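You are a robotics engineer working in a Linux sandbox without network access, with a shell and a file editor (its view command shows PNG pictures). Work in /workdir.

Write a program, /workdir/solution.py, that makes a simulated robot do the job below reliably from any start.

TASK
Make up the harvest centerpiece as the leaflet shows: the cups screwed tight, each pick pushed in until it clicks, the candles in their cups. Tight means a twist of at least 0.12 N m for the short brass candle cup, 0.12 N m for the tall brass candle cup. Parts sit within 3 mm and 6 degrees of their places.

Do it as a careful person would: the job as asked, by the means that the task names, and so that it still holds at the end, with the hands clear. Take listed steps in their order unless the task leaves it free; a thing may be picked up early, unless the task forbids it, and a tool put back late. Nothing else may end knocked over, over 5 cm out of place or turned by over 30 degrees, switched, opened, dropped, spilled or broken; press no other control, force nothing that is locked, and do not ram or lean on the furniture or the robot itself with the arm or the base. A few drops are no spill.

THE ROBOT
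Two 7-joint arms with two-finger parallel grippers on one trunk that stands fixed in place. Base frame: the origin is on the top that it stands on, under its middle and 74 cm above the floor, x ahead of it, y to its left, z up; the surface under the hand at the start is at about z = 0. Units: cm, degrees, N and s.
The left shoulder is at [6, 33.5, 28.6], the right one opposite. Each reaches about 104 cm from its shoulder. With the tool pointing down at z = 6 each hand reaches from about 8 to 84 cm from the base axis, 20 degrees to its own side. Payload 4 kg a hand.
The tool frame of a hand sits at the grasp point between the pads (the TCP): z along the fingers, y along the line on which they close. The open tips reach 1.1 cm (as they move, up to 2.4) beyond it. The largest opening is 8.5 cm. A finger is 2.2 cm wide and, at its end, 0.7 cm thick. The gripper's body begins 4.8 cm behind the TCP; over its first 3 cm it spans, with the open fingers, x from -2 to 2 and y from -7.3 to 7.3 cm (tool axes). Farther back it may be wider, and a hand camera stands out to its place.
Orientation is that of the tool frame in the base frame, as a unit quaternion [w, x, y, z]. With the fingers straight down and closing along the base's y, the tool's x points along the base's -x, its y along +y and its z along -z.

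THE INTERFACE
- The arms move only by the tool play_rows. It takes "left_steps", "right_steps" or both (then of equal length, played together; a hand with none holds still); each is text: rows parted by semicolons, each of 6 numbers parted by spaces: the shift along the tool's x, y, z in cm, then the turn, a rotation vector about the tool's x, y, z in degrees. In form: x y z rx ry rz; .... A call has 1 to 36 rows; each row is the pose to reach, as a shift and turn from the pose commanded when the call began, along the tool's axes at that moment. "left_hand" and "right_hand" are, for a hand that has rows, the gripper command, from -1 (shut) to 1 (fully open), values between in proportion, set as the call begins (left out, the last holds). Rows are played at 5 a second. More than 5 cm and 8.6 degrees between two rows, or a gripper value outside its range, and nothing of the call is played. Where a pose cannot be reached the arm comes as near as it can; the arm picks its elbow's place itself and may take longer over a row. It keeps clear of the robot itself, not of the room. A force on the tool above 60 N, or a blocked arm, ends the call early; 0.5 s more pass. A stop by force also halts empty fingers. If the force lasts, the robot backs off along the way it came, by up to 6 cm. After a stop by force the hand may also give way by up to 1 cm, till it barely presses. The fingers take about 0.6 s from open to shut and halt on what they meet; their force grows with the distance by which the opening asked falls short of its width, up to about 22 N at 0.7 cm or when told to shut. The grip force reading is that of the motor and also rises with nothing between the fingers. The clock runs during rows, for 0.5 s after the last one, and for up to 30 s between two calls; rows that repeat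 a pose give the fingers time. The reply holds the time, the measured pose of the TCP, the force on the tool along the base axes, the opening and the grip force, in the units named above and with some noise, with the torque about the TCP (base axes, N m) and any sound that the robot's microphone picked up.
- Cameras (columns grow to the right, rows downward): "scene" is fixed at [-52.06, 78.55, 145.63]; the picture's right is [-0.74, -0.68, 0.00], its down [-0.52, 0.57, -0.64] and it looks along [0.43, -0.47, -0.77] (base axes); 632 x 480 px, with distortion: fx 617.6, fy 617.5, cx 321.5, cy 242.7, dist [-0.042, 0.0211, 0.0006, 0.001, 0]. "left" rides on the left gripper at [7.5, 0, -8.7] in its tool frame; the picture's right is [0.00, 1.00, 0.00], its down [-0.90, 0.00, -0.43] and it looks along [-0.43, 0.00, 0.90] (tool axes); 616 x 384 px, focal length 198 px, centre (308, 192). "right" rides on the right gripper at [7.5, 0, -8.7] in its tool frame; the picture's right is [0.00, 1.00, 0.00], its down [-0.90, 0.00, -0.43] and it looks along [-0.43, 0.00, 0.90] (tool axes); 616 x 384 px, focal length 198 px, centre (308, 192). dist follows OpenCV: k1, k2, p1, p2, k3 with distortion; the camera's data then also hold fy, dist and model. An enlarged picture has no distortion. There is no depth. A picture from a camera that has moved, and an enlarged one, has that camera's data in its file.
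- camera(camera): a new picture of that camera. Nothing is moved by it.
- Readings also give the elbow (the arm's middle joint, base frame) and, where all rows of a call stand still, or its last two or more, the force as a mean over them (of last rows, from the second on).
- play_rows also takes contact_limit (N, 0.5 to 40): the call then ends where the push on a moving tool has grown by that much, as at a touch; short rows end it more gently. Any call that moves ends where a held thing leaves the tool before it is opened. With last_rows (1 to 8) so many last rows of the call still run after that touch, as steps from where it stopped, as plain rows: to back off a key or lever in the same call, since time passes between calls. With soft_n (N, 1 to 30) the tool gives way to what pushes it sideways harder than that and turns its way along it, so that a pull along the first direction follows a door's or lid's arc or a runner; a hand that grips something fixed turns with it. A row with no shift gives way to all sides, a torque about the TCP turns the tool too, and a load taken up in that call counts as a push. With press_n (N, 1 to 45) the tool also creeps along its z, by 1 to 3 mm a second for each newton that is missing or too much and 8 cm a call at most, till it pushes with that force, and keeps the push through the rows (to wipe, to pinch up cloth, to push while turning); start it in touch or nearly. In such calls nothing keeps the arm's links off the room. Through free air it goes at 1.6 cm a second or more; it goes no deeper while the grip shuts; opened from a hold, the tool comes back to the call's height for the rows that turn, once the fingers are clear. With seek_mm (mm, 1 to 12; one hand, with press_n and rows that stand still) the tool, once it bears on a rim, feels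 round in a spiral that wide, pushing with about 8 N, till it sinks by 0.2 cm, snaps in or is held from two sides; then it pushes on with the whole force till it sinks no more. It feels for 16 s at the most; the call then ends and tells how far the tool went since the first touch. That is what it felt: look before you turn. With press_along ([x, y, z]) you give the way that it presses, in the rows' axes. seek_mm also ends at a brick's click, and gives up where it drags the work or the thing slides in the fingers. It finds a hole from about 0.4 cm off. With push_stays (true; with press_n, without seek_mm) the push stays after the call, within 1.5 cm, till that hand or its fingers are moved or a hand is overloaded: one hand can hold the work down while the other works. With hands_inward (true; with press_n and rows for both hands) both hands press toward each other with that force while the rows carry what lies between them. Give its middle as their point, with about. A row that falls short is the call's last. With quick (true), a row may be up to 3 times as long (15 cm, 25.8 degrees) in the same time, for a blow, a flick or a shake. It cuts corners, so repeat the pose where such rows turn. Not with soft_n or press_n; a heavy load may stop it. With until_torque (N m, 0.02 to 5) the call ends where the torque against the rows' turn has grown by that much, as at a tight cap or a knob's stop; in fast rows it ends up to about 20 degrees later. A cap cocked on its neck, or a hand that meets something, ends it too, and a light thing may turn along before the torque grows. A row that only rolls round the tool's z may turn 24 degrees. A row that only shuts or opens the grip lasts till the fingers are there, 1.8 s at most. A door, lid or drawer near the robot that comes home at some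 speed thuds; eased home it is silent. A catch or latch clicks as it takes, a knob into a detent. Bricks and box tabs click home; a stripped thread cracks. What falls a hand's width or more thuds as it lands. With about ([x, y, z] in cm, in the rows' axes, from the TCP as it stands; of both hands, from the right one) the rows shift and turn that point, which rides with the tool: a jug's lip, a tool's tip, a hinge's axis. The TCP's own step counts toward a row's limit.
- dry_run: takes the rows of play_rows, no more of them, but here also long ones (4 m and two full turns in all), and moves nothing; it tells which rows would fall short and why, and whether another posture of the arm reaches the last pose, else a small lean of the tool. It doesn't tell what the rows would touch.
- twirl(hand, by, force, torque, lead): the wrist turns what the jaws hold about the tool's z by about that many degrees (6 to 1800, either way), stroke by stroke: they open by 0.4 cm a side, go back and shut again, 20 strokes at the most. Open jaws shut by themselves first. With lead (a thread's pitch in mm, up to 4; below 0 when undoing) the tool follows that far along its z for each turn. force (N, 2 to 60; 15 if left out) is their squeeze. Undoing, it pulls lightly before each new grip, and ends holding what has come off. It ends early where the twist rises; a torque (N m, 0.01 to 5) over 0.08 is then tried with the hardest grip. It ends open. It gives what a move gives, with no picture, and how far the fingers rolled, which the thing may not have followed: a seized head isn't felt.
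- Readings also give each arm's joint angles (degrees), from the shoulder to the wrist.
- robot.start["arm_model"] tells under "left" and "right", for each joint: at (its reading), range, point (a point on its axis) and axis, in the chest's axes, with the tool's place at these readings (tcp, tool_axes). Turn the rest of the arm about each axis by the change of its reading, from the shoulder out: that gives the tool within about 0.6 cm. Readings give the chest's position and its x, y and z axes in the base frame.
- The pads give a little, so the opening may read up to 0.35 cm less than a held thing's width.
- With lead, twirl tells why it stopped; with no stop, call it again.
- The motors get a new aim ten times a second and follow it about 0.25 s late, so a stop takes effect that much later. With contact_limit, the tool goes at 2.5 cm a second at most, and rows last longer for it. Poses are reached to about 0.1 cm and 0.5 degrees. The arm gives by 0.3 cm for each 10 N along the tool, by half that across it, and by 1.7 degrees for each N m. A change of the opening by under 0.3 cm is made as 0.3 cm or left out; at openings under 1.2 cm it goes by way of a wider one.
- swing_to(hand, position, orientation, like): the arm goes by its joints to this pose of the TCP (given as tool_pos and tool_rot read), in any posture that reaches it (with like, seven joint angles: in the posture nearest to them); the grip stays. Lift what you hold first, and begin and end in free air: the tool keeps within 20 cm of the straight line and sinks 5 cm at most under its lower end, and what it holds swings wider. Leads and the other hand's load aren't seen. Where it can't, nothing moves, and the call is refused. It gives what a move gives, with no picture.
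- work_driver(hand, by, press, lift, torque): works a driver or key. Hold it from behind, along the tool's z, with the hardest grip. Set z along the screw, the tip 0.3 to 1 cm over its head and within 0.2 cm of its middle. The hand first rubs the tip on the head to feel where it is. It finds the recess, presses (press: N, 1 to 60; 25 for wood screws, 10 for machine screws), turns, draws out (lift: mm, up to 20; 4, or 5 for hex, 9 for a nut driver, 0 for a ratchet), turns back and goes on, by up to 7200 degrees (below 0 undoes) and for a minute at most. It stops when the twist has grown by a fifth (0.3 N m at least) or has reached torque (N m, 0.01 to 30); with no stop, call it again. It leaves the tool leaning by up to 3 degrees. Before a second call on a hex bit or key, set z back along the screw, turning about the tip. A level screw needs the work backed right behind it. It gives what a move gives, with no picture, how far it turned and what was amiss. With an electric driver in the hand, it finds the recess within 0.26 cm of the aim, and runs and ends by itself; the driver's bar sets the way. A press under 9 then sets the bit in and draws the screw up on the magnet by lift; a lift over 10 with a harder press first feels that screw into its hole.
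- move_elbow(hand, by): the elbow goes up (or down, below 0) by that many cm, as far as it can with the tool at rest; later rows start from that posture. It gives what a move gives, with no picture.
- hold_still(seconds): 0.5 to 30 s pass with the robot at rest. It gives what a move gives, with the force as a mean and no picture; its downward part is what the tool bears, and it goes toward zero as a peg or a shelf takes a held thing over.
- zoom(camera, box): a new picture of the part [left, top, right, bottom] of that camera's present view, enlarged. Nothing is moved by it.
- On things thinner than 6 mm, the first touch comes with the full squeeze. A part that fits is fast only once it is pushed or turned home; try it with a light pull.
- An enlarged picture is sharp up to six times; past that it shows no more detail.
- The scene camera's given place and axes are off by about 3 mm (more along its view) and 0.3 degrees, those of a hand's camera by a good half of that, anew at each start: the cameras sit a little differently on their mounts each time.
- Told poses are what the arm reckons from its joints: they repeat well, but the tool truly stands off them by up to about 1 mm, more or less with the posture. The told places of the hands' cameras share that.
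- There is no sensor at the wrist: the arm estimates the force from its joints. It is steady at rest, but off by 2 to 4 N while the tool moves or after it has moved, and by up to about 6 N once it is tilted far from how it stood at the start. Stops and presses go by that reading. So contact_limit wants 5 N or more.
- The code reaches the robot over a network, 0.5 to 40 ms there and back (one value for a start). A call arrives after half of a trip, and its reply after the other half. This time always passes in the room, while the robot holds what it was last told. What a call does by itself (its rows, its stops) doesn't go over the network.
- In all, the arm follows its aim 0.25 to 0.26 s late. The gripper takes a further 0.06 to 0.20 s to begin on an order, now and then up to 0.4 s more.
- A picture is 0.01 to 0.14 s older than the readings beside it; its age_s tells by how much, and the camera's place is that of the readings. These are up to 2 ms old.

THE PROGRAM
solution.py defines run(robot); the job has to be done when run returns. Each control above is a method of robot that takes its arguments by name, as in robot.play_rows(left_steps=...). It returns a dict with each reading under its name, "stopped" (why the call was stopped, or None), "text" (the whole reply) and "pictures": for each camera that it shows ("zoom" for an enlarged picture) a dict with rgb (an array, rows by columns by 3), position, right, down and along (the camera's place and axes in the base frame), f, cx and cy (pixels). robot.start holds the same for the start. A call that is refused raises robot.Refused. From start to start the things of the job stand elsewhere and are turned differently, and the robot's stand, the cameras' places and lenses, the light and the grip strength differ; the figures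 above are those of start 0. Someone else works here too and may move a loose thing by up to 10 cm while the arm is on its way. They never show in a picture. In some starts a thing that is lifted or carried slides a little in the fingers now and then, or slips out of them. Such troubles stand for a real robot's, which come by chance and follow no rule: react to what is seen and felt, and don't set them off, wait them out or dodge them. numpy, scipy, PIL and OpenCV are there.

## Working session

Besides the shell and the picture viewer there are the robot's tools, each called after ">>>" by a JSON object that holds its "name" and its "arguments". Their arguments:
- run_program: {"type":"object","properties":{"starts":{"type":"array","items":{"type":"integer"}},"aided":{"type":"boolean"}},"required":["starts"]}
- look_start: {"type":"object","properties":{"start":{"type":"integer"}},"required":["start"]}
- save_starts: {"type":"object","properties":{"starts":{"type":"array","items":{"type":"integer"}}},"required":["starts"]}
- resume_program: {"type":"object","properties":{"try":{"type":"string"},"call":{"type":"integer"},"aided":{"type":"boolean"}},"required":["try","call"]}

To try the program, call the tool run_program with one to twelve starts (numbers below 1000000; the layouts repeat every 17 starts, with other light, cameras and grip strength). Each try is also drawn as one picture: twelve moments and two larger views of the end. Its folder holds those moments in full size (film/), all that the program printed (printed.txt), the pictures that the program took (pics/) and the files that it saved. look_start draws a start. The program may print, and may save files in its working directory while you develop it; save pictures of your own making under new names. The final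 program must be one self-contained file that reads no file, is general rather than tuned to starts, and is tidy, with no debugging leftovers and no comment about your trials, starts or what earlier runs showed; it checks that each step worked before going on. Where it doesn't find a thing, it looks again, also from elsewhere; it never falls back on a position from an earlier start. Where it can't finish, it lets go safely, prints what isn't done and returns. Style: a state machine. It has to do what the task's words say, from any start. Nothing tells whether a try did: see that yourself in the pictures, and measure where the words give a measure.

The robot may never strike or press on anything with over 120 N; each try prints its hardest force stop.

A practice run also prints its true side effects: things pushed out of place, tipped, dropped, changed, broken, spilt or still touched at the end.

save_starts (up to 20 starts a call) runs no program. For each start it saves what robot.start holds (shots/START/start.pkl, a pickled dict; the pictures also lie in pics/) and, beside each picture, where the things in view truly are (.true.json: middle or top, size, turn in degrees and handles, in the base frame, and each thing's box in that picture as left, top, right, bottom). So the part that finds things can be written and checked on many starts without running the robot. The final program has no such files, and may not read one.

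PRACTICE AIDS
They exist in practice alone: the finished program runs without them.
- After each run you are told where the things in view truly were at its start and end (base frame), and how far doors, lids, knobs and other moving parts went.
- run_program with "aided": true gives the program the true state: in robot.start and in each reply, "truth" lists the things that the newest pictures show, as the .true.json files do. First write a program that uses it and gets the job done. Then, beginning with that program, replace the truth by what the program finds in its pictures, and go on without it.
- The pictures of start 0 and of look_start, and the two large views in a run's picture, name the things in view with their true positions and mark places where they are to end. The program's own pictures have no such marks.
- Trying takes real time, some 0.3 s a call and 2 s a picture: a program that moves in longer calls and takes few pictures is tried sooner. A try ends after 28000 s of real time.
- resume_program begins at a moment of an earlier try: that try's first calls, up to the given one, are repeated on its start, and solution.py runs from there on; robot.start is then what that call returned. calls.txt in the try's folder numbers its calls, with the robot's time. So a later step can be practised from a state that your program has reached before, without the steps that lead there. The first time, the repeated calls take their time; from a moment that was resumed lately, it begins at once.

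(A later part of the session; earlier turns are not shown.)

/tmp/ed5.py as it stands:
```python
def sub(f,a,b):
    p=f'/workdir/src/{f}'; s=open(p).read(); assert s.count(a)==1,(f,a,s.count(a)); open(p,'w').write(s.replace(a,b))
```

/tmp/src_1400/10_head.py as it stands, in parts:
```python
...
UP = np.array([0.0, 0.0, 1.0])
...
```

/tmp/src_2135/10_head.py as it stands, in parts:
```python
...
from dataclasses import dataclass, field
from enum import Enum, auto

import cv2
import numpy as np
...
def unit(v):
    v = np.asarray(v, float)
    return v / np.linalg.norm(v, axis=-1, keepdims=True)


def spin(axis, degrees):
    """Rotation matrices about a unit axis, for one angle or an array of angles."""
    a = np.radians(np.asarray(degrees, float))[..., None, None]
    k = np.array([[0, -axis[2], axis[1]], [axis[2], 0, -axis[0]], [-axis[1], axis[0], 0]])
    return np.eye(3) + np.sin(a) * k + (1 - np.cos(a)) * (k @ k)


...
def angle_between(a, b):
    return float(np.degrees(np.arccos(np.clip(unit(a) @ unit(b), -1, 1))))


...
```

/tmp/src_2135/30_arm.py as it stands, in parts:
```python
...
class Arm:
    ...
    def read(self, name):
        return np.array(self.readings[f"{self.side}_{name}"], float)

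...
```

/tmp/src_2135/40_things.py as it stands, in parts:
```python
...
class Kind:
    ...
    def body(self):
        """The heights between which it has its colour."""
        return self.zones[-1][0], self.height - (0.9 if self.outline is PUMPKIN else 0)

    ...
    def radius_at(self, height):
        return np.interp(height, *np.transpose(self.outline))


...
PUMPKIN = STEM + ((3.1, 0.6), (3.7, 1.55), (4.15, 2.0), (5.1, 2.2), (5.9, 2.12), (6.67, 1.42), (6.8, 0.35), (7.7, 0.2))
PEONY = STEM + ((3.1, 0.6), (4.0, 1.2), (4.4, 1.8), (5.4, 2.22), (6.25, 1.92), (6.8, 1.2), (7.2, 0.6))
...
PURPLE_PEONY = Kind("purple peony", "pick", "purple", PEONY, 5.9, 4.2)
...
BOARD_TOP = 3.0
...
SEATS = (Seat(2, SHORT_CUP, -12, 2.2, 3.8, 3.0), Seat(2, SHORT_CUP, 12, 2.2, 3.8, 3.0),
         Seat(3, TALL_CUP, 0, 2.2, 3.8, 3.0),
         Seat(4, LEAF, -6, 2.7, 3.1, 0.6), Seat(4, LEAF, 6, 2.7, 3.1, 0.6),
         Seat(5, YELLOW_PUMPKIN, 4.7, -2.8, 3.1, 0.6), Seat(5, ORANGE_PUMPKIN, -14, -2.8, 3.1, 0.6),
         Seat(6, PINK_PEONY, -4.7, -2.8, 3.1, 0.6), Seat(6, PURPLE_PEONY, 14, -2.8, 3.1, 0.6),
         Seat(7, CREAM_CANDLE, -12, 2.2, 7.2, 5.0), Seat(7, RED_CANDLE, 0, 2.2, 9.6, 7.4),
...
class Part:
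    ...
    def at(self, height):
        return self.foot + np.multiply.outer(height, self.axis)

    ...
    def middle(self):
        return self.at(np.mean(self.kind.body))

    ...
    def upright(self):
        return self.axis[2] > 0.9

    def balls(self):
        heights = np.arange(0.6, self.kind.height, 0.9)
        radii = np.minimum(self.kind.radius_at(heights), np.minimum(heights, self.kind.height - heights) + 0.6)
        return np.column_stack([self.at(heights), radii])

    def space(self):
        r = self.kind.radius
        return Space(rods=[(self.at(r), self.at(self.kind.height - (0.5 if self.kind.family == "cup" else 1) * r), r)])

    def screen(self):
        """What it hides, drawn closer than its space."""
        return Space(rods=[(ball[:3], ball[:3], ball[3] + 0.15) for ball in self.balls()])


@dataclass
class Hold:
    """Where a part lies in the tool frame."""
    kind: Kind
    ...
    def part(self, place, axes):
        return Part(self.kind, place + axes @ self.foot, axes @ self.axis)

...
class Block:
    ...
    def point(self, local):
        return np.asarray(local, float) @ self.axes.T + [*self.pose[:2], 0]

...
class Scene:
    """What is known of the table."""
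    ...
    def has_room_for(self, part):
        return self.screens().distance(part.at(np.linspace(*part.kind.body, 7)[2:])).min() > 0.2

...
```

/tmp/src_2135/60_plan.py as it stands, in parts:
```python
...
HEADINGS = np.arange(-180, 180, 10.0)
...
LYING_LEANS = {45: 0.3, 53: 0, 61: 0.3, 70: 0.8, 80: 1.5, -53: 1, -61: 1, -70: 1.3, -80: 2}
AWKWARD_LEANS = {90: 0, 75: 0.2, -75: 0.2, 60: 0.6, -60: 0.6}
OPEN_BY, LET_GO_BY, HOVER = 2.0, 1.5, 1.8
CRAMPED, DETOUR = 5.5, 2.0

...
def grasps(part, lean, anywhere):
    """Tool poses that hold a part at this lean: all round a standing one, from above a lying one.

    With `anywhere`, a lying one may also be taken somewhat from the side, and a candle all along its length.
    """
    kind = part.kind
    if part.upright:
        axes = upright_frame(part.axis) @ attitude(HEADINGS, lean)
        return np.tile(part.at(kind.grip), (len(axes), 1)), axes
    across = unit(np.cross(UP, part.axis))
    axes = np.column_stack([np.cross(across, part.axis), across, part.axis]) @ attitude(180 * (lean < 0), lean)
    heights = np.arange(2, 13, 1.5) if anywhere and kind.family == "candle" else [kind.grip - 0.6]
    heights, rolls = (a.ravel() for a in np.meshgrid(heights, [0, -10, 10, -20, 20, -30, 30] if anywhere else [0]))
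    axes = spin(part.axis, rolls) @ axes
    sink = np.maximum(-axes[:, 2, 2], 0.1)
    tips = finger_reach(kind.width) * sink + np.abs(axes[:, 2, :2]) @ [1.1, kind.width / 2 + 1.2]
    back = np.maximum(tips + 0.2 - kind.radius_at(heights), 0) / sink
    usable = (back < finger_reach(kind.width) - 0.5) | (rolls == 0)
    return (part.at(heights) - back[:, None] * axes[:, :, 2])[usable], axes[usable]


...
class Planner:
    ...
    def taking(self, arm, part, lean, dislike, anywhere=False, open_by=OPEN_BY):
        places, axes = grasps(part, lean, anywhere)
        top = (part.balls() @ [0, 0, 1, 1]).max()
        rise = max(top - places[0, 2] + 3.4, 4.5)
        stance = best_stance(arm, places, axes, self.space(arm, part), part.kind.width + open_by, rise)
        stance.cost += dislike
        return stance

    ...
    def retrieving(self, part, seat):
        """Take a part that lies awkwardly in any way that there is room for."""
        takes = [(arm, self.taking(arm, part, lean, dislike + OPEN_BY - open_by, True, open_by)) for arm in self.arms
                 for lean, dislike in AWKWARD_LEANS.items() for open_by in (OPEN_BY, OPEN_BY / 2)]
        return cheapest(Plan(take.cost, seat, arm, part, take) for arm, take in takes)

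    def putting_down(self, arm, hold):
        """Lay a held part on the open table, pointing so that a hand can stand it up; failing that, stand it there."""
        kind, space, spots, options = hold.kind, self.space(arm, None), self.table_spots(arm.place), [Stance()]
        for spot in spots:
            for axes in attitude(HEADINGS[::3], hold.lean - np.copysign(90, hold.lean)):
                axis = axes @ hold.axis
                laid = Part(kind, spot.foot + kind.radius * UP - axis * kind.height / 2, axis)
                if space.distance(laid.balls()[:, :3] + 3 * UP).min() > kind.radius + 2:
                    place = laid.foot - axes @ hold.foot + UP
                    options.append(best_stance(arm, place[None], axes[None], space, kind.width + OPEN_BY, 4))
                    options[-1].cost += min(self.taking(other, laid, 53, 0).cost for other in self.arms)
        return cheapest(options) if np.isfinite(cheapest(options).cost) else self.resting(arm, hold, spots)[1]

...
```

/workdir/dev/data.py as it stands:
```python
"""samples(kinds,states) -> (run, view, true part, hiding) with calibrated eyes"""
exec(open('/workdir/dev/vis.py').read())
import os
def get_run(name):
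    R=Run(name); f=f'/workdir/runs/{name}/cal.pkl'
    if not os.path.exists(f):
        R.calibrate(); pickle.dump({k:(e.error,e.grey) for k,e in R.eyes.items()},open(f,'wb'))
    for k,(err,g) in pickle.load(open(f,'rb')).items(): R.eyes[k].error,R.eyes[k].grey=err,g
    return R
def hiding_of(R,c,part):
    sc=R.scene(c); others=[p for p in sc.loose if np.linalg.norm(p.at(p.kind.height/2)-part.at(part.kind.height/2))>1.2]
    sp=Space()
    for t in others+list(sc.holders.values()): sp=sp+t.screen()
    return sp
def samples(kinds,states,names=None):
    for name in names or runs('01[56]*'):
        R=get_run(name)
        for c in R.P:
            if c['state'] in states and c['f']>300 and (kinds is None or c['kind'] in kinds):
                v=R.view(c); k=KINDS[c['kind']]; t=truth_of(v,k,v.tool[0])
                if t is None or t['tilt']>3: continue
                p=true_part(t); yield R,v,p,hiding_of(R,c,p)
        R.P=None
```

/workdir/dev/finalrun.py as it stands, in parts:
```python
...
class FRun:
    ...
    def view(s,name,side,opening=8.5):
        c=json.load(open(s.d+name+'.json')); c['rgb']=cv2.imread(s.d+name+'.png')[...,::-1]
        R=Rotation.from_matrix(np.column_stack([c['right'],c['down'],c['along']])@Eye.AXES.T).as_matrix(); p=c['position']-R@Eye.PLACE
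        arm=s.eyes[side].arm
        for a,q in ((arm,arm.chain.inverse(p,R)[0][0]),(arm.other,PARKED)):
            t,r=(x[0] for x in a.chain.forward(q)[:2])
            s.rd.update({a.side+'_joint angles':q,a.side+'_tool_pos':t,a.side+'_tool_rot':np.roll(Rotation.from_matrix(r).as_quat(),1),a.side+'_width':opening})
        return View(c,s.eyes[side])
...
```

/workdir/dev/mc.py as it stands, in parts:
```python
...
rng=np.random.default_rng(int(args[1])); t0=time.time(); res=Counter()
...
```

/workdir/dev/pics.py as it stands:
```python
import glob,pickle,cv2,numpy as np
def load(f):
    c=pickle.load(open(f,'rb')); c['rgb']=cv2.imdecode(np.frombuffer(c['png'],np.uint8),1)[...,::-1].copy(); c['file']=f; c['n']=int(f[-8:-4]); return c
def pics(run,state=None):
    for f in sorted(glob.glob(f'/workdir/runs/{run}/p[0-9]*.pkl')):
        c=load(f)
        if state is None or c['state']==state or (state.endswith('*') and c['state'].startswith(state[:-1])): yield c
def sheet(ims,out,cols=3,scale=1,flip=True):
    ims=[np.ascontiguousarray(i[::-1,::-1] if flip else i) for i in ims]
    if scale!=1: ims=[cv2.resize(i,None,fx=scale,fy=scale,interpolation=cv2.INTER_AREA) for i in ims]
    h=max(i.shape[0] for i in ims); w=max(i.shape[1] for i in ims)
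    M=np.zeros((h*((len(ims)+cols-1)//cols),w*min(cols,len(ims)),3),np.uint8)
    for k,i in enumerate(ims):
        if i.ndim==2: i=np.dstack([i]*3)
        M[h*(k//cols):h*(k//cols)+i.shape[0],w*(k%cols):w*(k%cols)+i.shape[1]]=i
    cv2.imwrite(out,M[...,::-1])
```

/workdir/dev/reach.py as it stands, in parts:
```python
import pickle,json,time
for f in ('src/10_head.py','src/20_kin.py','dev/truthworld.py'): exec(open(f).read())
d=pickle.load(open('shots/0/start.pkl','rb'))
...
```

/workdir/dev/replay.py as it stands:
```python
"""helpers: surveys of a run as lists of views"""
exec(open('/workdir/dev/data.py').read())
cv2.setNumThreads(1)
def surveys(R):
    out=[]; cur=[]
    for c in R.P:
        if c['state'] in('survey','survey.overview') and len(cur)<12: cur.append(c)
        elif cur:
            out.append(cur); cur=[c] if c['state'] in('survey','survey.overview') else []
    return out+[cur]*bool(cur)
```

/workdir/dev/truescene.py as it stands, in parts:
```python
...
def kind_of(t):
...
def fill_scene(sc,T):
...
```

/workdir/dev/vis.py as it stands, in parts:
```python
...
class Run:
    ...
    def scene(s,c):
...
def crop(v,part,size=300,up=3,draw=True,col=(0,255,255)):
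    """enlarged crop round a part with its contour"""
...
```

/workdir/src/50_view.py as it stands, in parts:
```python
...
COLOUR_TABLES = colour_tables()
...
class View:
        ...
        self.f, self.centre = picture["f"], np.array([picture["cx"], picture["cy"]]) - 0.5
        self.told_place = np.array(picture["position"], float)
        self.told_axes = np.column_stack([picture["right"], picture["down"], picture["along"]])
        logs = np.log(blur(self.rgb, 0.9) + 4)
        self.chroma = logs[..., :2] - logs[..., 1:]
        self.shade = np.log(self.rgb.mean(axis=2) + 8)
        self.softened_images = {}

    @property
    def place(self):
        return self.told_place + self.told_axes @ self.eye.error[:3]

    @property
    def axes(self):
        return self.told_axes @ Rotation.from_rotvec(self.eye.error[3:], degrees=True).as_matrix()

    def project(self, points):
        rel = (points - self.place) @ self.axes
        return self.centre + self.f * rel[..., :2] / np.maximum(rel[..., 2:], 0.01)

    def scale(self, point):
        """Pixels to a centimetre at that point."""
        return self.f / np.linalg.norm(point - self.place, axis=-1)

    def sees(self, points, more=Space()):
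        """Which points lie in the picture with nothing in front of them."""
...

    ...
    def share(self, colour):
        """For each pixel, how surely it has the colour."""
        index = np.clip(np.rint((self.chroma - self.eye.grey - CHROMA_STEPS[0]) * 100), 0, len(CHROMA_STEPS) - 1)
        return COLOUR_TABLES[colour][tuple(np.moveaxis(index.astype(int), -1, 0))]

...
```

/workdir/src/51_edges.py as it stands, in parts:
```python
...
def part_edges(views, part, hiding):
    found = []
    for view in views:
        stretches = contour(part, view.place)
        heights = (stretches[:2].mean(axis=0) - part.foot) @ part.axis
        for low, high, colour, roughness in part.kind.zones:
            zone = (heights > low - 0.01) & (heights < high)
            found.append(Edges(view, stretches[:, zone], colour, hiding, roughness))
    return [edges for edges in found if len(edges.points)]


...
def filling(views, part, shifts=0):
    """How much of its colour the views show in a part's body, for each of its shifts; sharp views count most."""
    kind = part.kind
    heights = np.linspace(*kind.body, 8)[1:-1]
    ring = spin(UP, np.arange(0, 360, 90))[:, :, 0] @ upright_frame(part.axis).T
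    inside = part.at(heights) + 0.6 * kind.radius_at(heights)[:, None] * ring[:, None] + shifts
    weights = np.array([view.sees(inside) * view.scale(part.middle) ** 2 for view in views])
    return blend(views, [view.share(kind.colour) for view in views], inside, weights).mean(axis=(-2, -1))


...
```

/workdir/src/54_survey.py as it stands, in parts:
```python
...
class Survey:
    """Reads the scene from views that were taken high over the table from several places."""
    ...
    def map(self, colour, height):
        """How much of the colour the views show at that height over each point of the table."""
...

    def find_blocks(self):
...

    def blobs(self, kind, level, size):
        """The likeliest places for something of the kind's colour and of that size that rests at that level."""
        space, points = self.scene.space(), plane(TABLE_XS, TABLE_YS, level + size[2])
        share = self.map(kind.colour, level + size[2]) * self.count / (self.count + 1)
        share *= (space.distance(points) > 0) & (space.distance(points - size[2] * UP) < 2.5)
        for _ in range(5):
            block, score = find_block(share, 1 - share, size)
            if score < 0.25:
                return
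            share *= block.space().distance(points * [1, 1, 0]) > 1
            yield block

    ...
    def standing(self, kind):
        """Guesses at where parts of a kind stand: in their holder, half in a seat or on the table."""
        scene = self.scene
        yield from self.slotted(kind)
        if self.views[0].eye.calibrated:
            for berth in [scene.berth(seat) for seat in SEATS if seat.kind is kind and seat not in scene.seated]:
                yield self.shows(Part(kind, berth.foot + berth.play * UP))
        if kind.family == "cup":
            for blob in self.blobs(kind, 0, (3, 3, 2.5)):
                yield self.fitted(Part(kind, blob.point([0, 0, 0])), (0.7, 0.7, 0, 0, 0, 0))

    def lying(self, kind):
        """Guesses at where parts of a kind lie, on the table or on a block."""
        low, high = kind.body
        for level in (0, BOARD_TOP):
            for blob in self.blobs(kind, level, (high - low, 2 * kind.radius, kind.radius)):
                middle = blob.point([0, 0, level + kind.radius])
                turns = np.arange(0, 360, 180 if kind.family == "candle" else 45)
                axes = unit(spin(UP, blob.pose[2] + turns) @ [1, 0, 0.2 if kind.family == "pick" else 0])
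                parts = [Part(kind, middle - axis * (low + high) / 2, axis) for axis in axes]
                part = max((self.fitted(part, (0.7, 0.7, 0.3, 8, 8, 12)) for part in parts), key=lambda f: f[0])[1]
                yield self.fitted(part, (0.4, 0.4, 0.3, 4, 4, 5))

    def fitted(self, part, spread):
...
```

```bash
cd /workdir; cat > /tmp/v63.py <<'EOF'
import pickle,cv2,numpy as np,glob,os
ims=[]
for n in (550,578,586,590):
    c=pickle.load(open(f'/workdir/runs/023_start63/p{n:04d}.pkl','rb'))
    print(n,c['state'],[(t['centre'],t['tilt'],t['yaw']) for t in c['all'] if 'orange' in t['name']], list(c)[:30] if n==550 else '')
    ims.append(cv2.resize(cv2.imdecode(np.frombuffer(c['png'],np.uint8),1),(616,384)))
cv2.imwrite('/tmp/v.png',np.vstack([np.hstack(ims[:2]),np.hstack(ims[2:])]))
EOF
python3 /tmp/v63.py; cat dev/evallying.py; cat dev/vis.py | head -60
```

```text
550 approach.locate.view_of [([20.3, 43.1, 2.8], 125, -60.0)] ['position', 'right', 'down', 'along', 'f', 'cx', 'cy', 'age_s', 'png', 'truth', 'all', 'side', 'state', 'box', 'readings', 'hold', 'seat', 'kind', 'seated']
578 approach.locate.view_of [([20.3, 43.1, 2.8], 125, -60.0)] 
586 lift.measure_hold.held.view_of [([20.3, 43.2, 8.0], 129, -56.0)] 
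590 aim.measure_hold.held.view_of [([24.1, 57.0, 10.1], 47, 136.0)] 
"""evallying.py run:k ... : true and false lying guesses of all kinds in survey k of a run"""
exec(open('/workdir/dev/replay.py').read())
for arg in sys.argv[1:]:
    name,ks=arg.split(':'); R=get_run(name); SS=[s for s in surveys(R) if len(s)>=8]; R.P=None
    for k in map(int,ks.split(',')):
        P=SS[k]; V=[R.view(c) for c in P]; c=P[-1]; true=Scene(); true.seated=[SEATS[i] for i in c['seated'] or []]; true.board=R.scene(c).board
        fill_scene(true,c['all']); sc=Scene(); sc.seated=list(true.seated); sc.leaflet=true.leaflet; sc.board=true.board
        for e in R.eyes.values(): e.calibrated=True
        S=Survey(V,sc); S.find_blocks(); sc.loose=[p for p in true.loose if any(t['tilt']<5 and np.linalg.norm(p.at(p.kind.height/2)-t['centre'])<.5 for t in c['all'] if kind_of(t))]
        def err(p): return min([np.linalg.norm(p.at(p.kind.height/2)-t['centre']) for t in c['all'] if kind_of(t) is p.kind and t['tilt']>20]+[99])
        t0=time.time(); out=[]
        for kind in {s.kind for s in SEATS}:
            for s,p in S.lying(kind):
                if (s>0.5 and sc.has_room_for(p)) or err(p)<2: out.append((round(float(s),2),kind.name[:6],'TRUE %.1f %d'%(err(p),sc.has_room_for(p)) if err(p)<2 else p.at(kind.height/2).round().astype(int).tolist()))
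        print(name,k,'t%.0f'%(time.time()-t0),sorted(out,key=lambda o:-o[0])[:8],flush=True)
"""Offline harness: views from saved pictures."""
import sys,glob,time; sys.path.insert(0,'/workdir/dev')
for f in sorted(glob.glob('/workdir/src/[1-7]*.py'))+['/workdir/dev/truescene.py']: exec(compile(open(f).read(),f,'exec'))
from pics import *
class Run:
    def __init__(s,name):
        s.name=name; s.P=[c for c in pics(name) if c['side']!='scene']; c=s.P[0]
        s.start=dict(c['readings'],pictures={k:dict(f=198.2,rgb=c['rgb']) for k in('left','right')}); s.rd=dict(s.start)
        s.arms=Arm.pair(s); s.rd=s.arms[0].readings; s.eyes={a.side:Eye(a) for a in s.arms}
    def view(s,c):
        s.rd.update(c['readings']); v=View(c,s.eyes[c['side']]); v.c=c; v.tool=(v.eye.arm.place,v.eye.arm.axes); return v
    def views(s,state,side=None): return [s.view(c) for c in s.P if c['state'] in(state,state+'.overview',state+'.board_view') and side in(None,c['side'])]
    def scene(s,c):
        sc=Scene(); fill_scene(sc,c['all']); return sc
    def balance(s):
        for side,e in s.eyes.items():
            g=plane(np.arange(0,45,1.5),np.arange(-40,60,1.5))
            e.grey=np.median(np.concatenate([v.sample(v.chroma,g)[v.sees(g)] for v in s.views('survey',side)[:4]]),axis=0)
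    def calibrate(s):
        s.balance()
        for side,e in s.eyes.items():
            V=s.views('survey.calibrate',side)[:3]; b=s.scene(V[0].c).board; b=turn_board(V,b); calibrate_eye(e,V,b); e.board=b
def runs(pat='0[1-9][0-9]_*'): return [r.split('/')[-1] for r in sorted(glob.glob('/workdir/runs/'+pat)) if len(glob.glob(r+'/p[0-9]*.pkl'))>10]
def u8(v): return np.clip(v.rgb,0,255).astype(np.uint8).copy()
def dots(im,px,col=(0,255,255),r=0):
    for p in np.reshape(px,(-1,2)):
        if abs(p).max()<3000: cv2.circle(im,(int(round(p[0])),int(round(p[1]))),r,col,-1)
    return im
def rays(v,px): return unit(np.concatenate([(px-v.centre)/v.f,np.ones(px.shape[:-1]+(1,))],-1))@v.axes.T
KINDS={k.name:k for k in KIND_OF.values()}
def truth_of(v,kind,near):
    c=[t for t in v.c['truth'] or [] if kind_of(t) is kind]
    return min(c,key=lambda t:np.linalg.norm(t['centre']-near)) if c else None
def crop(v,part,size=300,up=3,draw=True,col=(0,255,255)):
    """enlarged crop round a part with its contour"""
    s,e,o=contour(part,v.place); a,b=v.project(s),v.project(e); lo,hi=a.min(0),a.max(0); mid=(lo+hi)/2; k=min(size*.9/max(hi-lo),6)
    M=np.array([[k,0,size/2-k*mid[0]],[0,k,size/2-k*mid[1]]]); im=cv2.warpAffine(np.uint8(255*(v.rgb/255)**.7),M,(size,size),flags=cv2.INTER_CUBIC)
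    if draw:
        for p in ((a+b)/2-mid)*k+size/2: cv2.circle(im,tuple(np.int32(np.rint(p))),0,col,-1)
        for p in (a-mid)*k+size/2: cv2.circle(im,tuple(np.int32(np.rint(p))),0,col,-1)
    return im
```

View /tmp/v.png

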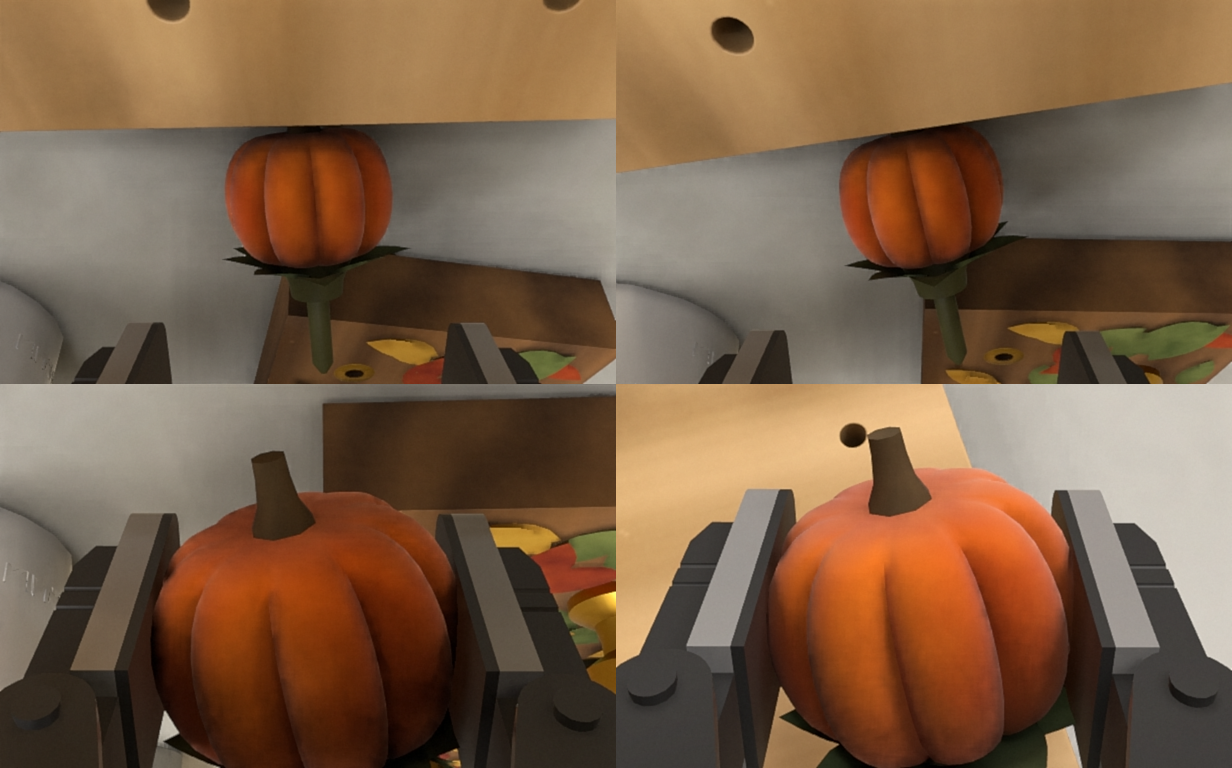

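```bash
cd /workdir; cat > /tmp/tilts.py <<'EOF'
import pickle,glob,re
for run in sorted(glob.glob('/workdir/runs/0[12]*')):
    try: L=open(run+'/log.txt',errors='ignore').read().splitlines()
    except OSError: continue
    n=0; seen={}
    ns=[]
    for l in L:
        if l[:1].isdigit(): n=int(l.split()[0])
        elif l.startswith('VIS read_table'): ns.append(n)
    for n in ns:
        try: c=pickle.load(open(f'{run}/p{n:04d}.pkl','rb'))
        except OSError: continue
        for t in c['all']:
            if t['tilt']>20 and 'leaflet' not in t['name'] and t['centre'][2]<7:
                seen.setdefault((t['name'][:12],t['tilt'],tuple(round(v) for v in t['centre'][:2]),t['centre'][2]),[]).append(n)
    if seen: print(run[-11:],[(k,v[0]) for k,v in seen.items() if not any(w in k[0] for w in ('taper','brass'))])
EOF
python3 /tmp/tilts.py; cat dev/truescene.py
```

```text
019_start27 []
019_start28 [(('green leaf p', 90, (34, 28), 1.8), 292), (('pink peony p', 88, (58, 74), 2.1), 469)]
019_start32 [(('orange velve', 66, (35, 6), 1.7), 347)]
020_start48 []
023_start61 [(('green leaf p', 90, (17, 19), 1.7), 291), (('green leaf p', 90, (26, 19), 1.7), 321), (('pink peony p', 68, (-4, -2), -72.5), 494)]
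023_start62 [(('purple peony', 180, (32, 30), 3.6), 484)]
023_start63 [(('orange velve', 132, (16, 41), 2.9), 512), (('orange velve', 125, (20, 43), 2.8), 543), (('orange velve', 67, (23, 34), 4.7), 665), (('orange velve', 128, (9, 44), 2.9), 733)]
023_start64 [(('green leaf p', 90, (31, 18), 1.7), 396), (('green leaf p', 90, (35, 23), 1.8), 451), (('green leaf p', 90, (36, -2), 1.7), 492), (('purple peony', 68, (15, 35), 1.5), 637)]
023_start65 [(('pink peony p', 68, (47, 51), 1.5), 594), (('pink peony p', 69, (44, 51), 1.5), 624)]
023_start66 [(('yellow velve', 66, (38, 21), 1.7), 281)]
KIND_OF={'short brass':SHORT_CUP,'tall brass':TALL_CUP,'green leaf':LEAF,'yellow velvet':YELLOW_PUMPKIN,'orange velvet':ORANGE_PUMPKIN,'purple peony':PURPLE_PEONY,'pink peony':PINK_PEONY,'red taper':RED_CANDLE,'cream taper':CREAM_CANDLE}
def kind_of(t):
    return next((k for n,k in KIND_OF.items() if t['name'].startswith(n)),None)
def true_part(t):
    k=kind_of(t); return Part(k,np.array(t['centre'],float)-UP*t['size'][2]/2)
def fill_scene(sc,T):
    sc.holders={}; sc.loose=[]
    for t in T:
        pose=np.array([*t['centre'][:2],t['yaw']],float)
        if 'board' in t['name']: sc.board=Block(BOARD_SIZE,pose)
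    for t in T:
        pose=np.array([*t['centre'][:2],t['yaw']],float)
        if 'leaflet' in t['name']: sc.leaflet=Leaflet(LEAFLET_SIZE,pose)
        elif 'pick holder' in t['name']: sc.holders['pick']=Block(HOLDERS['pick'][0],pose)
        elif 'taper holder' in t['name']: sc.holders['candle']=Block(HOLDERS['candle'][0],pose)
        elif kind_of(t):
            p=true_part(t)
            if not any(s.kind is p.kind and np.linalg.norm(sc.berth(s).foot-p.foot)<1 for s in sc.seated): sc.loose.append(p)
```

```bash
cd /workdir; cat dev/mc2.py; grep -n "slotted" src/*.py; cmp solution.py /tmp/final_021.py && echo same
```

```text
"""mc2.py seed count : full fallback chain for lying parts"""
import sys; a2=sys.argv[1:]; sys.argv=[sys.argv[0],'lying',a2[0],'0']
exec(open('/workdir/dev/mc.py').read().split('for i in range(int(args[2]))')[0])
for i in range(int(a2[1])):
    n,pl,sc,p,seat,gap=case(); seats=[s for s in SEATS if s.kind is seat.kind and s not in sc.seated]; trail=[]; p0=(p.middle.round().tolist(),p.axis.round(1).tolist())
    for step in range(5):
        if np.isfinite(pl.easiest([(p,s) for s in seats]).cost): trail.append('OK'); break
        plan=pl.retrieving(p,seat)
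        if np.isfinite(plan.cost):
            sc.loose.remove(p); hold=Hold.of(p,plan.take.place,plan.take.axes).centred(); arm=plan.arm; arm.readings[arm.side+'_tool_pos']=plan.take.top
            if np.isfinite(pl.placing(arm,hold,sc.berth(seat)).cost): trail.append('take-OK'); break
            b,put=pl.resting(arm,hold,pl.rests(p.kind,arm.place))
            if np.isfinite(put.cost): trail.append('rest'); p=Part(p.kind,b.foot); sc.loose.append(p); continue
            put=pl.putting_down(arm,hold)
            if np.isinf(put.cost): trail.append('NOBED'); break
            p=hold.part(put.place-UP,put.axes); sc.loose.append(p); trail.append('lay'); continue
        plan=pl.nudging(p,seat)
        if np.isinf(plan.cost): trail.append('STUCK'); break
        trail.append('nudge'); p.foot=p.foot+plan.shove-unit(plan.shove)
    res[' '.join(trail)]+=1
    if 'OK' not in trail[-1]: print(n,p.kind.name,p0,'gap %.1f'%gap,trail,flush=True)
print(dict(res),'t %.0f'%(time.time()-t0))
src/54_survey.py:58:    def slotted(self, kind):
src/54_survey.py:65:        yield from self.slotted(kind)
src/54_survey.py:97:        for guesses, least in ((self.standing, 0.63), (self.lying, 0.63), (self.slotted, 0.4)):
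same
```

```bash
cd /workdir; cat dev/mc.py; cat > /tmp/v62.py <<'EOF'
exec(open('/workdir/dev/replay.py').read())
R=get_run('023_start62'); P=[s for s in surveys(R) if s[-1]['n']==484][0]; R.P=None
V=[R.view(c) for c in P]; t=[t for t in P[-1]['all'] if 'purple' in t['name']][0]; print(t)
p=Part(PURPLE_PEONY,np.array(t['centre'])+3.6*UP,unit([0.01,0,-1]))
ims=[crop(v,p,200) if v.sees(p.middle[None])[0] else np.zeros((200,200,3),np.uint8) for v in V]
cv2.imwrite('/tmp/v.png',np.vstack([np.hstack(ims[:6]),np.hstack(ims[6:])])[...,::-1])
EOF
OMP_NUM_THREADS=1 python3 /tmp/v62.py
```

```text
"""mc.py moved|lying seed count"""
import sys; args=sys.argv[1:]; sys.argv=sys.argv[:1]; __name__='x'
exec(open('/workdir/dev/fake.py').read())
rng=np.random.default_rng(int(args[1])); t0=time.time(); res=Counter()
def case():
    n=rng.integers(17); rb=Fake(n); arms=Arm.pair(rb); sc=Scene(); fill_scene(sc,rb.T)
    for a in arms: a.readings[a.side+'_joint angles']=PARKED
    pl=Planner(arms,sc); k=rng.integers(3 if args[0]=='moved' else 12)
    for s in SEATS[:k]:
        sc.take([p for p in sc.loose if p.kind is s.kind][0]); sc.seated.append(s)
    seat=SEATS[k]; part=[p for p in sc.loose if p.kind is seat.kind][-1]; sc.take(part); kind=part.kind
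    sp=sc.space(); sp=Space(sp.rods,sp.boxes)+column(arms[0].chain)+column(arms[1].chain); a,b=part.foot,sc.berth(seat).foot
    for attempt in range(999):
        if attempt==998: return case()
        if args[0]=='moved': p=Part(kind,part.foot+spin(UP,rng.uniform(0,360))@[rng.uniform(5,10),0,0]); gap=1.0
        else:
            c=(a+rng.random()*(b-a)+rng.normal(size=3)*7)*[1,1,0]; tilt=66 if kind.outline is PUMPKIN and rng.random()<.5 else 90
            ax=spin(UP,rng.uniform(0,360))@spin([0,1,0],tilt)@UP; p=Part(kind,c-ax*kind.height/2,ax); p.foot=p.foot-UP*(p.balls()@[0,0,1,-1]).min(); gap=0
        B=p.balls()
        if (sp.distance(B[:,:3])-B[:,3]).min()>gap and p.middle[0]>-4 and p.middle[1]>(-62 if n in(0,10) else -43): break
    sc.loose.append(p); return n,pl,sc,p,seat,(sp.distance(B[:,:3])-B[:,3]).min()
for i in range(int(args[2])):
    n,pl,sc,p,seat,gap=case(); plan=pl.easiest([(p,s) for s in SEATS if s.kind is seat.kind and s not in sc.seated]); ok=np.isfinite(plan.cost); res[p.kind.family,bool(ok)]+=1
    if not ok and args[0]=='lying':
        def can(op,hs,leans):
            for arm in pl.arms:
                for lean in leans:
                    places,axes=grasps(p,lean); places=places+np.outer(hs,p.axis); axes=np.repeat(axes,len(hs),0)
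                    if np.isfinite(best_stance(arm,places,axes,pl.space(arm,p),p.kind.width+op,5).cost): return True
            return False
        hs=[0,-2,-4,-6,-8,1.5] if p.kind.family=='candle' else [0]
        tag='take' if can(2,[0],LYING_LEANS) else 'vert' if can(2,hs,list(LYING_LEANS)+[90,-90,100,-100,115,-115]) else 'narrow' if can(1,hs,list(LYING_LEANS)+[90,-90,100,-100,115,-115]) else 'none'
        res[p.kind.family,tag]+=1
    elif not ok: print(n,p.kind.name,p.middle.round().tolist(),'ax',p.axis.round(1).tolist() if not p.upright else '','gap %.1f'%gap,flush=True)
print(dict(res),'t %.0f'%(time.time()-t0))
{'name': 'purple peony pick', 'centre': [32.5, 30.0, 3.6], 'size': [4.3, 4.3, 7.2], 'yaw': -122.0, 'tilt': 180, 'foot_top_z': [0.0, 7.2]}
```

View /tmp/v.png

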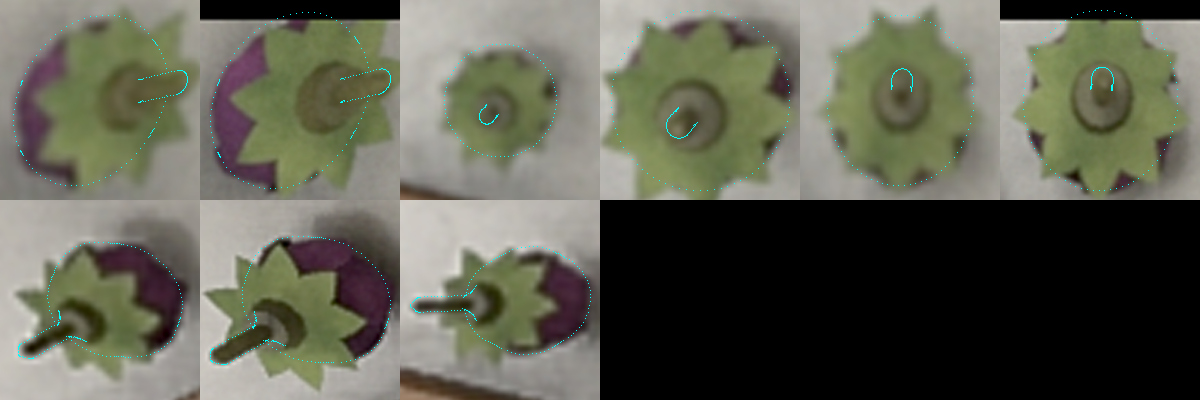

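```bash
cd /workdir; cp -r src /tmp/src_2200; cat > /tmp/e.py <<'EOF'
exec(open('/tmp/ed5.py').read())
sub('40_things.py','''    @property
    def zones(self):
        """From which height to which the outline has which colour, and how far it strays from the true one."""
        if self.family == "pick":
            return (0, 2.8, "green", 0), (3.6, 99, self.colour, 0.12)
        return ((0, 99, self.colour, 0),)

''','''    @property
    def tilts(self):
        """The angles from upright at which it can come to rest after a fall."""
        return {PUMPKIN: (70, 128), PEONY: (72, 178)}.get(self.outline, (90,))

''')
sub('40_things.py','''        return self.zones[-1][0], self.height - (0.9 if self.outline is PUMPKIN else 0)''',
'''        return 3.6 if self.family == "pick" else 0, self.height - (0.9 if self.outline is PUMPKIN else 0)''')
sub('40_things.py','''        return self.axis[2] > 0.9

''','''        return self.axis[2] > 0.9

    @property
    def headlong(self):
        return self.kind.family == "pick" and self.axis[2] < -0.3

    @property
    def colour(self):
        """What its body shows; that of a pick on its head is partly hidden by the collar."""
        return f"{self.kind.colour} or green" if self.headlong else self.kind.colour

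    @property
    def zones(self):
        """From which height to which the outline has which colour, and how far it strays from the true one."""
        if self.kind.family == "pick":
            return (0, 2.8, "green", 0), (self.kind.body[0], 99, self.colour, 0.12)
        return ((0, 99, self.colour, 0),)

''')
sub('50_view.py','''        return COLOUR_TABLES[colour][tuple(np.moveaxis(index.astype(int), -1, 0))]''',
'''        table = sum(COLOUR_TABLES[name] for name in set(colour.split(" or ")))
        return table[tuple(np.moveaxis(index.astype(int), -1, 0))]''')
sub('51_edges.py','in part.kind.zones:','in part.zones:')
sub('51_edges.py','[view.share(kind.colour) for view in views], inside','[view.share(part.colour) for view in views], inside')
sub('54_survey.py','''    def blobs(self, kind, level, size):
        """The likeliest places for something of the kind's colour and of that size that rests at that level."""''',
'''    def blobs(self, colour, level, size):
        """The likeliest places for something of that colour and size that rests at that level."""''')
sub('54_survey.py','self.map(kind.colour, level + size[2])','self.map(colour, level + size[2])')
sub('54_survey.py','self.blobs(kind, 0, (3, 3, 2.5))','self.blobs(kind.colour, 0, (3, 3, 2.5))')
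sub('54_survey.py','''        for level in (0, BOARD_TOP):
            for blob in self.blobs(kind, level, (high - low, 2 * kind.radius, kind.radius)):
                middle = blob.point([0, 0, level + kind.radius])
                turns = np.arange(0, 360, 180 if kind.family == "candle" else 45)
                axes = unit(spin(UP, blob.pose[2] + turns) @ [1, 0, 0.2 if kind.family == "pick" else 0])
''','''        turns = np.arange(0, 360, 180 if kind.family == "candle" else 45)
        for level, tilt in product((0, BOARD_TOP), kind.tilts):
            fallen = Part(kind, np.zeros(3), spin([0, 1, 0], tilt) @ UP)
            for blob in self.blobs(fallen.colour, level, (high - low, 2 * kind.radius, kind.radius)):
                middle, axes = blob.point([0, 0, level + kind.radius]), spin(UP, blob.pose[2] + turns) @ fallen.axis
''')
sub('10_head.py','from enum import Enum, auto\n','from enum import Enum, auto\nfrom itertools import product\n')
EOF
python3 /tmp/e.py; grep -n "zones\|\.colour" src/*.py dev/spy.py
cat > dev/evalfallen.py <<'EOF'
"""evalfallen.py run:call ... : lying guesses for all pick kinds in that survey"""
exec(open('/workdir/dev/replay.py').read())
for arg in sys.argv[1:]:
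    name,ks=arg.split(':'); R=get_run(name); SS=[s for s in surveys(R) if s[-1]['n'] in eval(f'[{ks}]')]; R.P=None
    for P in SS:
        V=[R.view(c) for c in P]; c=P[-1]; true=Scene(); true.seated=[SEATS[i] for i in c['seated'] or []]; true.board=R.scene(c).board
        fill_scene(true,c['all']); sc=Scene(); sc.seated=list(true.seated); sc.leaflet=true.leaflet; sc.board=true.board
        for e in R.eyes.values(): e.calibrated=True
        S=Survey(V,sc); S.find_blocks(); sc.loose=[p for p in true.loose if any(t['tilt']<5 and np.linalg.norm(p.at(p.kind.height/2)-t['centre'])<.5 for t in c['all'] if kind_of(t))]
        F=[t for t in c['all'] if kind_of(t) and t['tilt']>20]
        def err(p): return min([np.linalg.norm(p.at(p.kind.height/2)-t['centre']) for t in F if kind_of(t) is p.kind]+[99])
        t0=time.time(); out=[]
        for kind in {s.kind for s in SEATS if s.kind.outline in(PUMPKIN,PEONY)}|{kind_of(t) for t in F}:
            for s,p in S.lying(kind):
                if (s>0.5 and sc.has_room_for(p)) or err(p)<3: out.append('%.2f %s %d %s'%(s,kind.name[:4],angle_between(p.axis,UP),'TRUE%.1f/%d'%(err(p),sc.has_room_for(p)) if err(p)<3 else p.middle.round().astype(int).tolist()))
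        print(name,c['n'],[(t['name'][:4],t['tilt'],t['centre']) for t in F],'t%.0f'%(time.time()-t0),'\n    ',sorted(out)[::-1][:8],flush=True)
EOF
(OMP_NUM_THREADS=1 timeout 540 python3 dev/evalfallen.py 023_start62:484,532,555 023_start64:396,637 023_start66:281 > /tmp/a.txt 2>&1 &
OMP_NUM_THREADS=1 timeout 540 python3 dev/evalfallen.py 023_start63:512,543,733 023_start65:594 019_start32:347 019_start28:292 > /tmp/b.txt 2>&1; wait); cat /tmp/a.txt /tmp/b.txt
```

```text
src/40_things.py:118:        return f"{self.kind.colour} or green" if self.headlong else self.kind.colour
src/40_things.py:121:    def zones(self):
src/40_things.py:124:            return (0, 2.8, "green", 0), (self.kind.body[0], 99, self.colour, 0.12)
src/40_things.py:125:        return ((0, 99, self.colour, 0),)
src/51_edges.py:35:        self.view, self.colour, self.roughness = view, colour, roughness
src/51_edges.py:50:        image, pixels = self.view.softened(self.colour, sigma), self.view.project(points)
src/51_edges.py:61:        for low, high, colour, roughness in part.zones:
src/51_edges.py:102:    return blend(views, [view.share(part.colour) for view in views], inside, weights).mean(axis=(-2, -1))
src/54_survey.py:70:            for blob in self.blobs(kind.colour, 0, (3, 3, 2.5)):
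src/54_survey.py:79:            for blob in self.blobs(fallen.colour, level, (high - low, 2 * kind.radius, kind.radius)):
023_start62 484 [('purp', 180, [32.5, 30.0, 3.6])] t140 
     ['0.84 purp 176 TRUE0.2/1', '0.83 pink 171 [32, 30, 3]', '0.77 yell 150 [32, 30, 3]', '0.76 oran 150 [32, 30, 3]']
023_start62 532 [('purp', 180, [32.5, 30.0, 3.6])] t117 
     ['0.89 purp 163 TRUE0.8/1', '0.88 pink 162 [32, 30, 4]', '0.84 yell 131 [33, 30, 2]', '0.83 oran 131 [32, 30, 2]']
023_start63 512 [('oran', 132, [15.5, 41.4, 2.9])] t113 
     ['0.90 oran 137 TRUE0.3/1', '0.77 yell 137 [15, 42, 2]', '0.69 purp 175 [15, 42, 2]', '0.67 pink 163 [16, 42, 3]', '0.62 oran 50 TRUE1.7/1']
023_start63 543 [('oran', 125, [20.3, 43.1, 2.8])] t143 
     ['0.86 oran 132 TRUE0.3/1', '0.74 yell 131 [20, 44, 2]', '0.68 purp 168 [20, 44, 1]', '0.63 oran 77 TRUE0.6/1']
```

```bash
cd /workdir; cat > /tmp/e.py <<'EOF'
exec(open('/tmp/ed5.py').read())
sub('54_survey.py','''        turns = np.arange(0, 360, 180 if kind.family == "candle" else 45)
        for level, tilt in product((0, BOARD_TOP), kind.tilts):
            fallen = Part(kind, np.zeros(3), spin([0, 1, 0], tilt) @ UP)
''','''        for level, tilt in product((0, BOARD_TOP), kind.tilts):
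            fallen = Part(kind, np.zeros(3), spin([0, 1, 0], tilt) @ UP)
            turns = np.arange(0, 340, 180 if kind.family == "candle" else 45 / fallen.axis[0])
''')
sub('60_plan.py','''AWKWARD_LEANS = {90: 0, 75: 0.2, -75: 0.2, 60: 0.6, -60: 0.6}
''','''AWKWARD_LEANS = {90: 0, 75: 0.2, -75: 0.2, 60: 0.6, -60: 0.6}
HEADLONG_LEANS = {110: 0, -110: 0, 125: 0.5, -125: 0.5, 138: 1.5, -138: 1.5}
''')
sub('60_plan.py','''    heights, rolls = (a.ravel() for a in np.meshgrid(heights, [0, -10, 10, -20, 20, -30, 30] if anywhere else [0]))
''','''    rolls = HEADINGS if part.headlong else [0, -10, 10, -20, 20, -30, 30] if anywhere else [0]
    heights, rolls = (a.ravel() for a in np.meshgrid(heights, rolls))
''')
sub('60_plan.py','''    back = np.maximum(tips + 0.2 - kind.radius_at(heights), 0) / sink
''','''    back = np.maximum(tips + 0.2 - np.minimum(kind.radius_at(heights), part.at(heights)[:, 2]), 0) / sink
''')
sub('60_plan.py','''        takes = [(arm, self.taking(arm, part, lean, dislike + OPEN_BY - open_by, True, open_by)) for arm in self.arms
                 for lean, dislike in AWKWARD_LEANS.items() for open_by in (OPEN_BY, OPEN_BY / 2)]
''','''        leans = HEADLONG_LEANS if part.headlong else AWKWARD_LEANS
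        takes = [(arm, self.taking(arm, part, lean, dislike + OPEN_BY - open_by, True, open_by)) for arm in self.arms
                 for lean, dislike in leans.items() for open_by in (OPEN_BY, OPEN_BY / 2)]
''')
sub('60_plan.py','''hold.lean - np.copysign(90, hold.lean)):''','''hold.lean - np.copysign((90 + kind.tilts[0]) / 2, hold.lean)):''')
EOF
python3 /tmp/e.py; python3 - <<'EOF'
s=open('/workdir/dev/mc.py').read()
s=s.replace("k=rng.integers(3 if args[0]=='moved' else 12)","k=rng.integers(3 if args[0]=='moved' else 12); k=rng.integers(5,9) if os.environ.get('HEAD') else k")
s=s.replace("tilt=66 if kind.outline is PUMPKIN and rng.random()<.5 else 90","tilt=kind.tilts[-1] if os.environ.get('HEAD') else kind.tilts[0]")
s=s.replace("p.foot=p.foot-UP*(p.balls()@[0,0,1,-1]).min()","hh,rr=kind.profile; p.foot=p.foot-UP*(p.at(hh)[:,2]-rr*np.sin(np.radians(tilt))).min()")
open('/workdir/dev/mc.py','w').write(s)
EOF
(HEAD=1 OMP_NUM_THREADS=1 timeout 500 python3 dev/mc2.py 1 40 > /tmp/a.txt 2>&1 &
OMP_NUM_THREADS=1 timeout 500 python3 dev/mc2.py 2 60 > /tmp/b.txt 2>&1; wait); cat /tmp/a.txt /tmp/b.txt
```

```text
4 pink peony ([16.0, 39.0, 2.0], [0.0, 0.0, -1.0]) gap 0.6 ['STUCK']
13 orange pumpkin ([2.0, 41.0, 2.0], [-0.1, -0.8, -0.6]) gap 0.8 ['STUCK']
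7 orange pumpkin ([16.0, 44.0, 2.0], [-0.1, -0.8, -0.6]) gap 0.1 ['STUCK']
13 pink peony ([12.0, 26.0, 2.0], [-0.0, -0.0, -1.0]) gap 1.3 ['STUCK']
11 orange pumpkin ([7.0, 45.0, 2.0], [-0.3, -0.7, -0.6]) gap 1.1 ['STUCK']
3 pink peony ([12.0, 42.0, 2.0], [0.0, -0.0, -1.0]) gap 0.3 ['STUCK']
{'lay OK': 25, 'OK': 4, 'nudge lay OK': 5, 'STUCK': 6} t 177
14 leaf pick ([32.0, 39.0, 2.0], [0.9, -0.5, 0.0]) gap 0.3 ['STUCK']
3 yellow pumpkin ([5.0, 6.0, 2.0], [0.7, -0.6, 0.3]) gap 0.7 ['STUCK']
1 yellow pumpkin ([32.0, 14.0, 2.0], [-0.3, -0.9, 0.3]) gap 1.0 ['STUCK']
11 leaf pick ([12.0, 45.0, 2.0], [-1.0, 0.0, 0.0]) gap 1.1 ['STUCK']
0 cream candle ([49.0, -19.0, 1.0], [-0.4, -0.9, 0.0]) gap 2.1 ['STUCK']
4 leaf pick ([13.0, 39.0, 2.0], [-0.8, -0.6, 0.0]) gap 0.7 ['STUCK']
11 orange pumpkin ([14.0, 40.0, 2.0], [-0.3, -0.9, 0.3]) gap 0.8 ['STUCK']
{'STUCK': 7, 'nudge rest OK': 1, 'lay OK': 12, 'OK': 26, 'nudge OK': 5, 'nudge lay OK': 3, 'rest OK': 3, 'take-OK': 3} t 151
```

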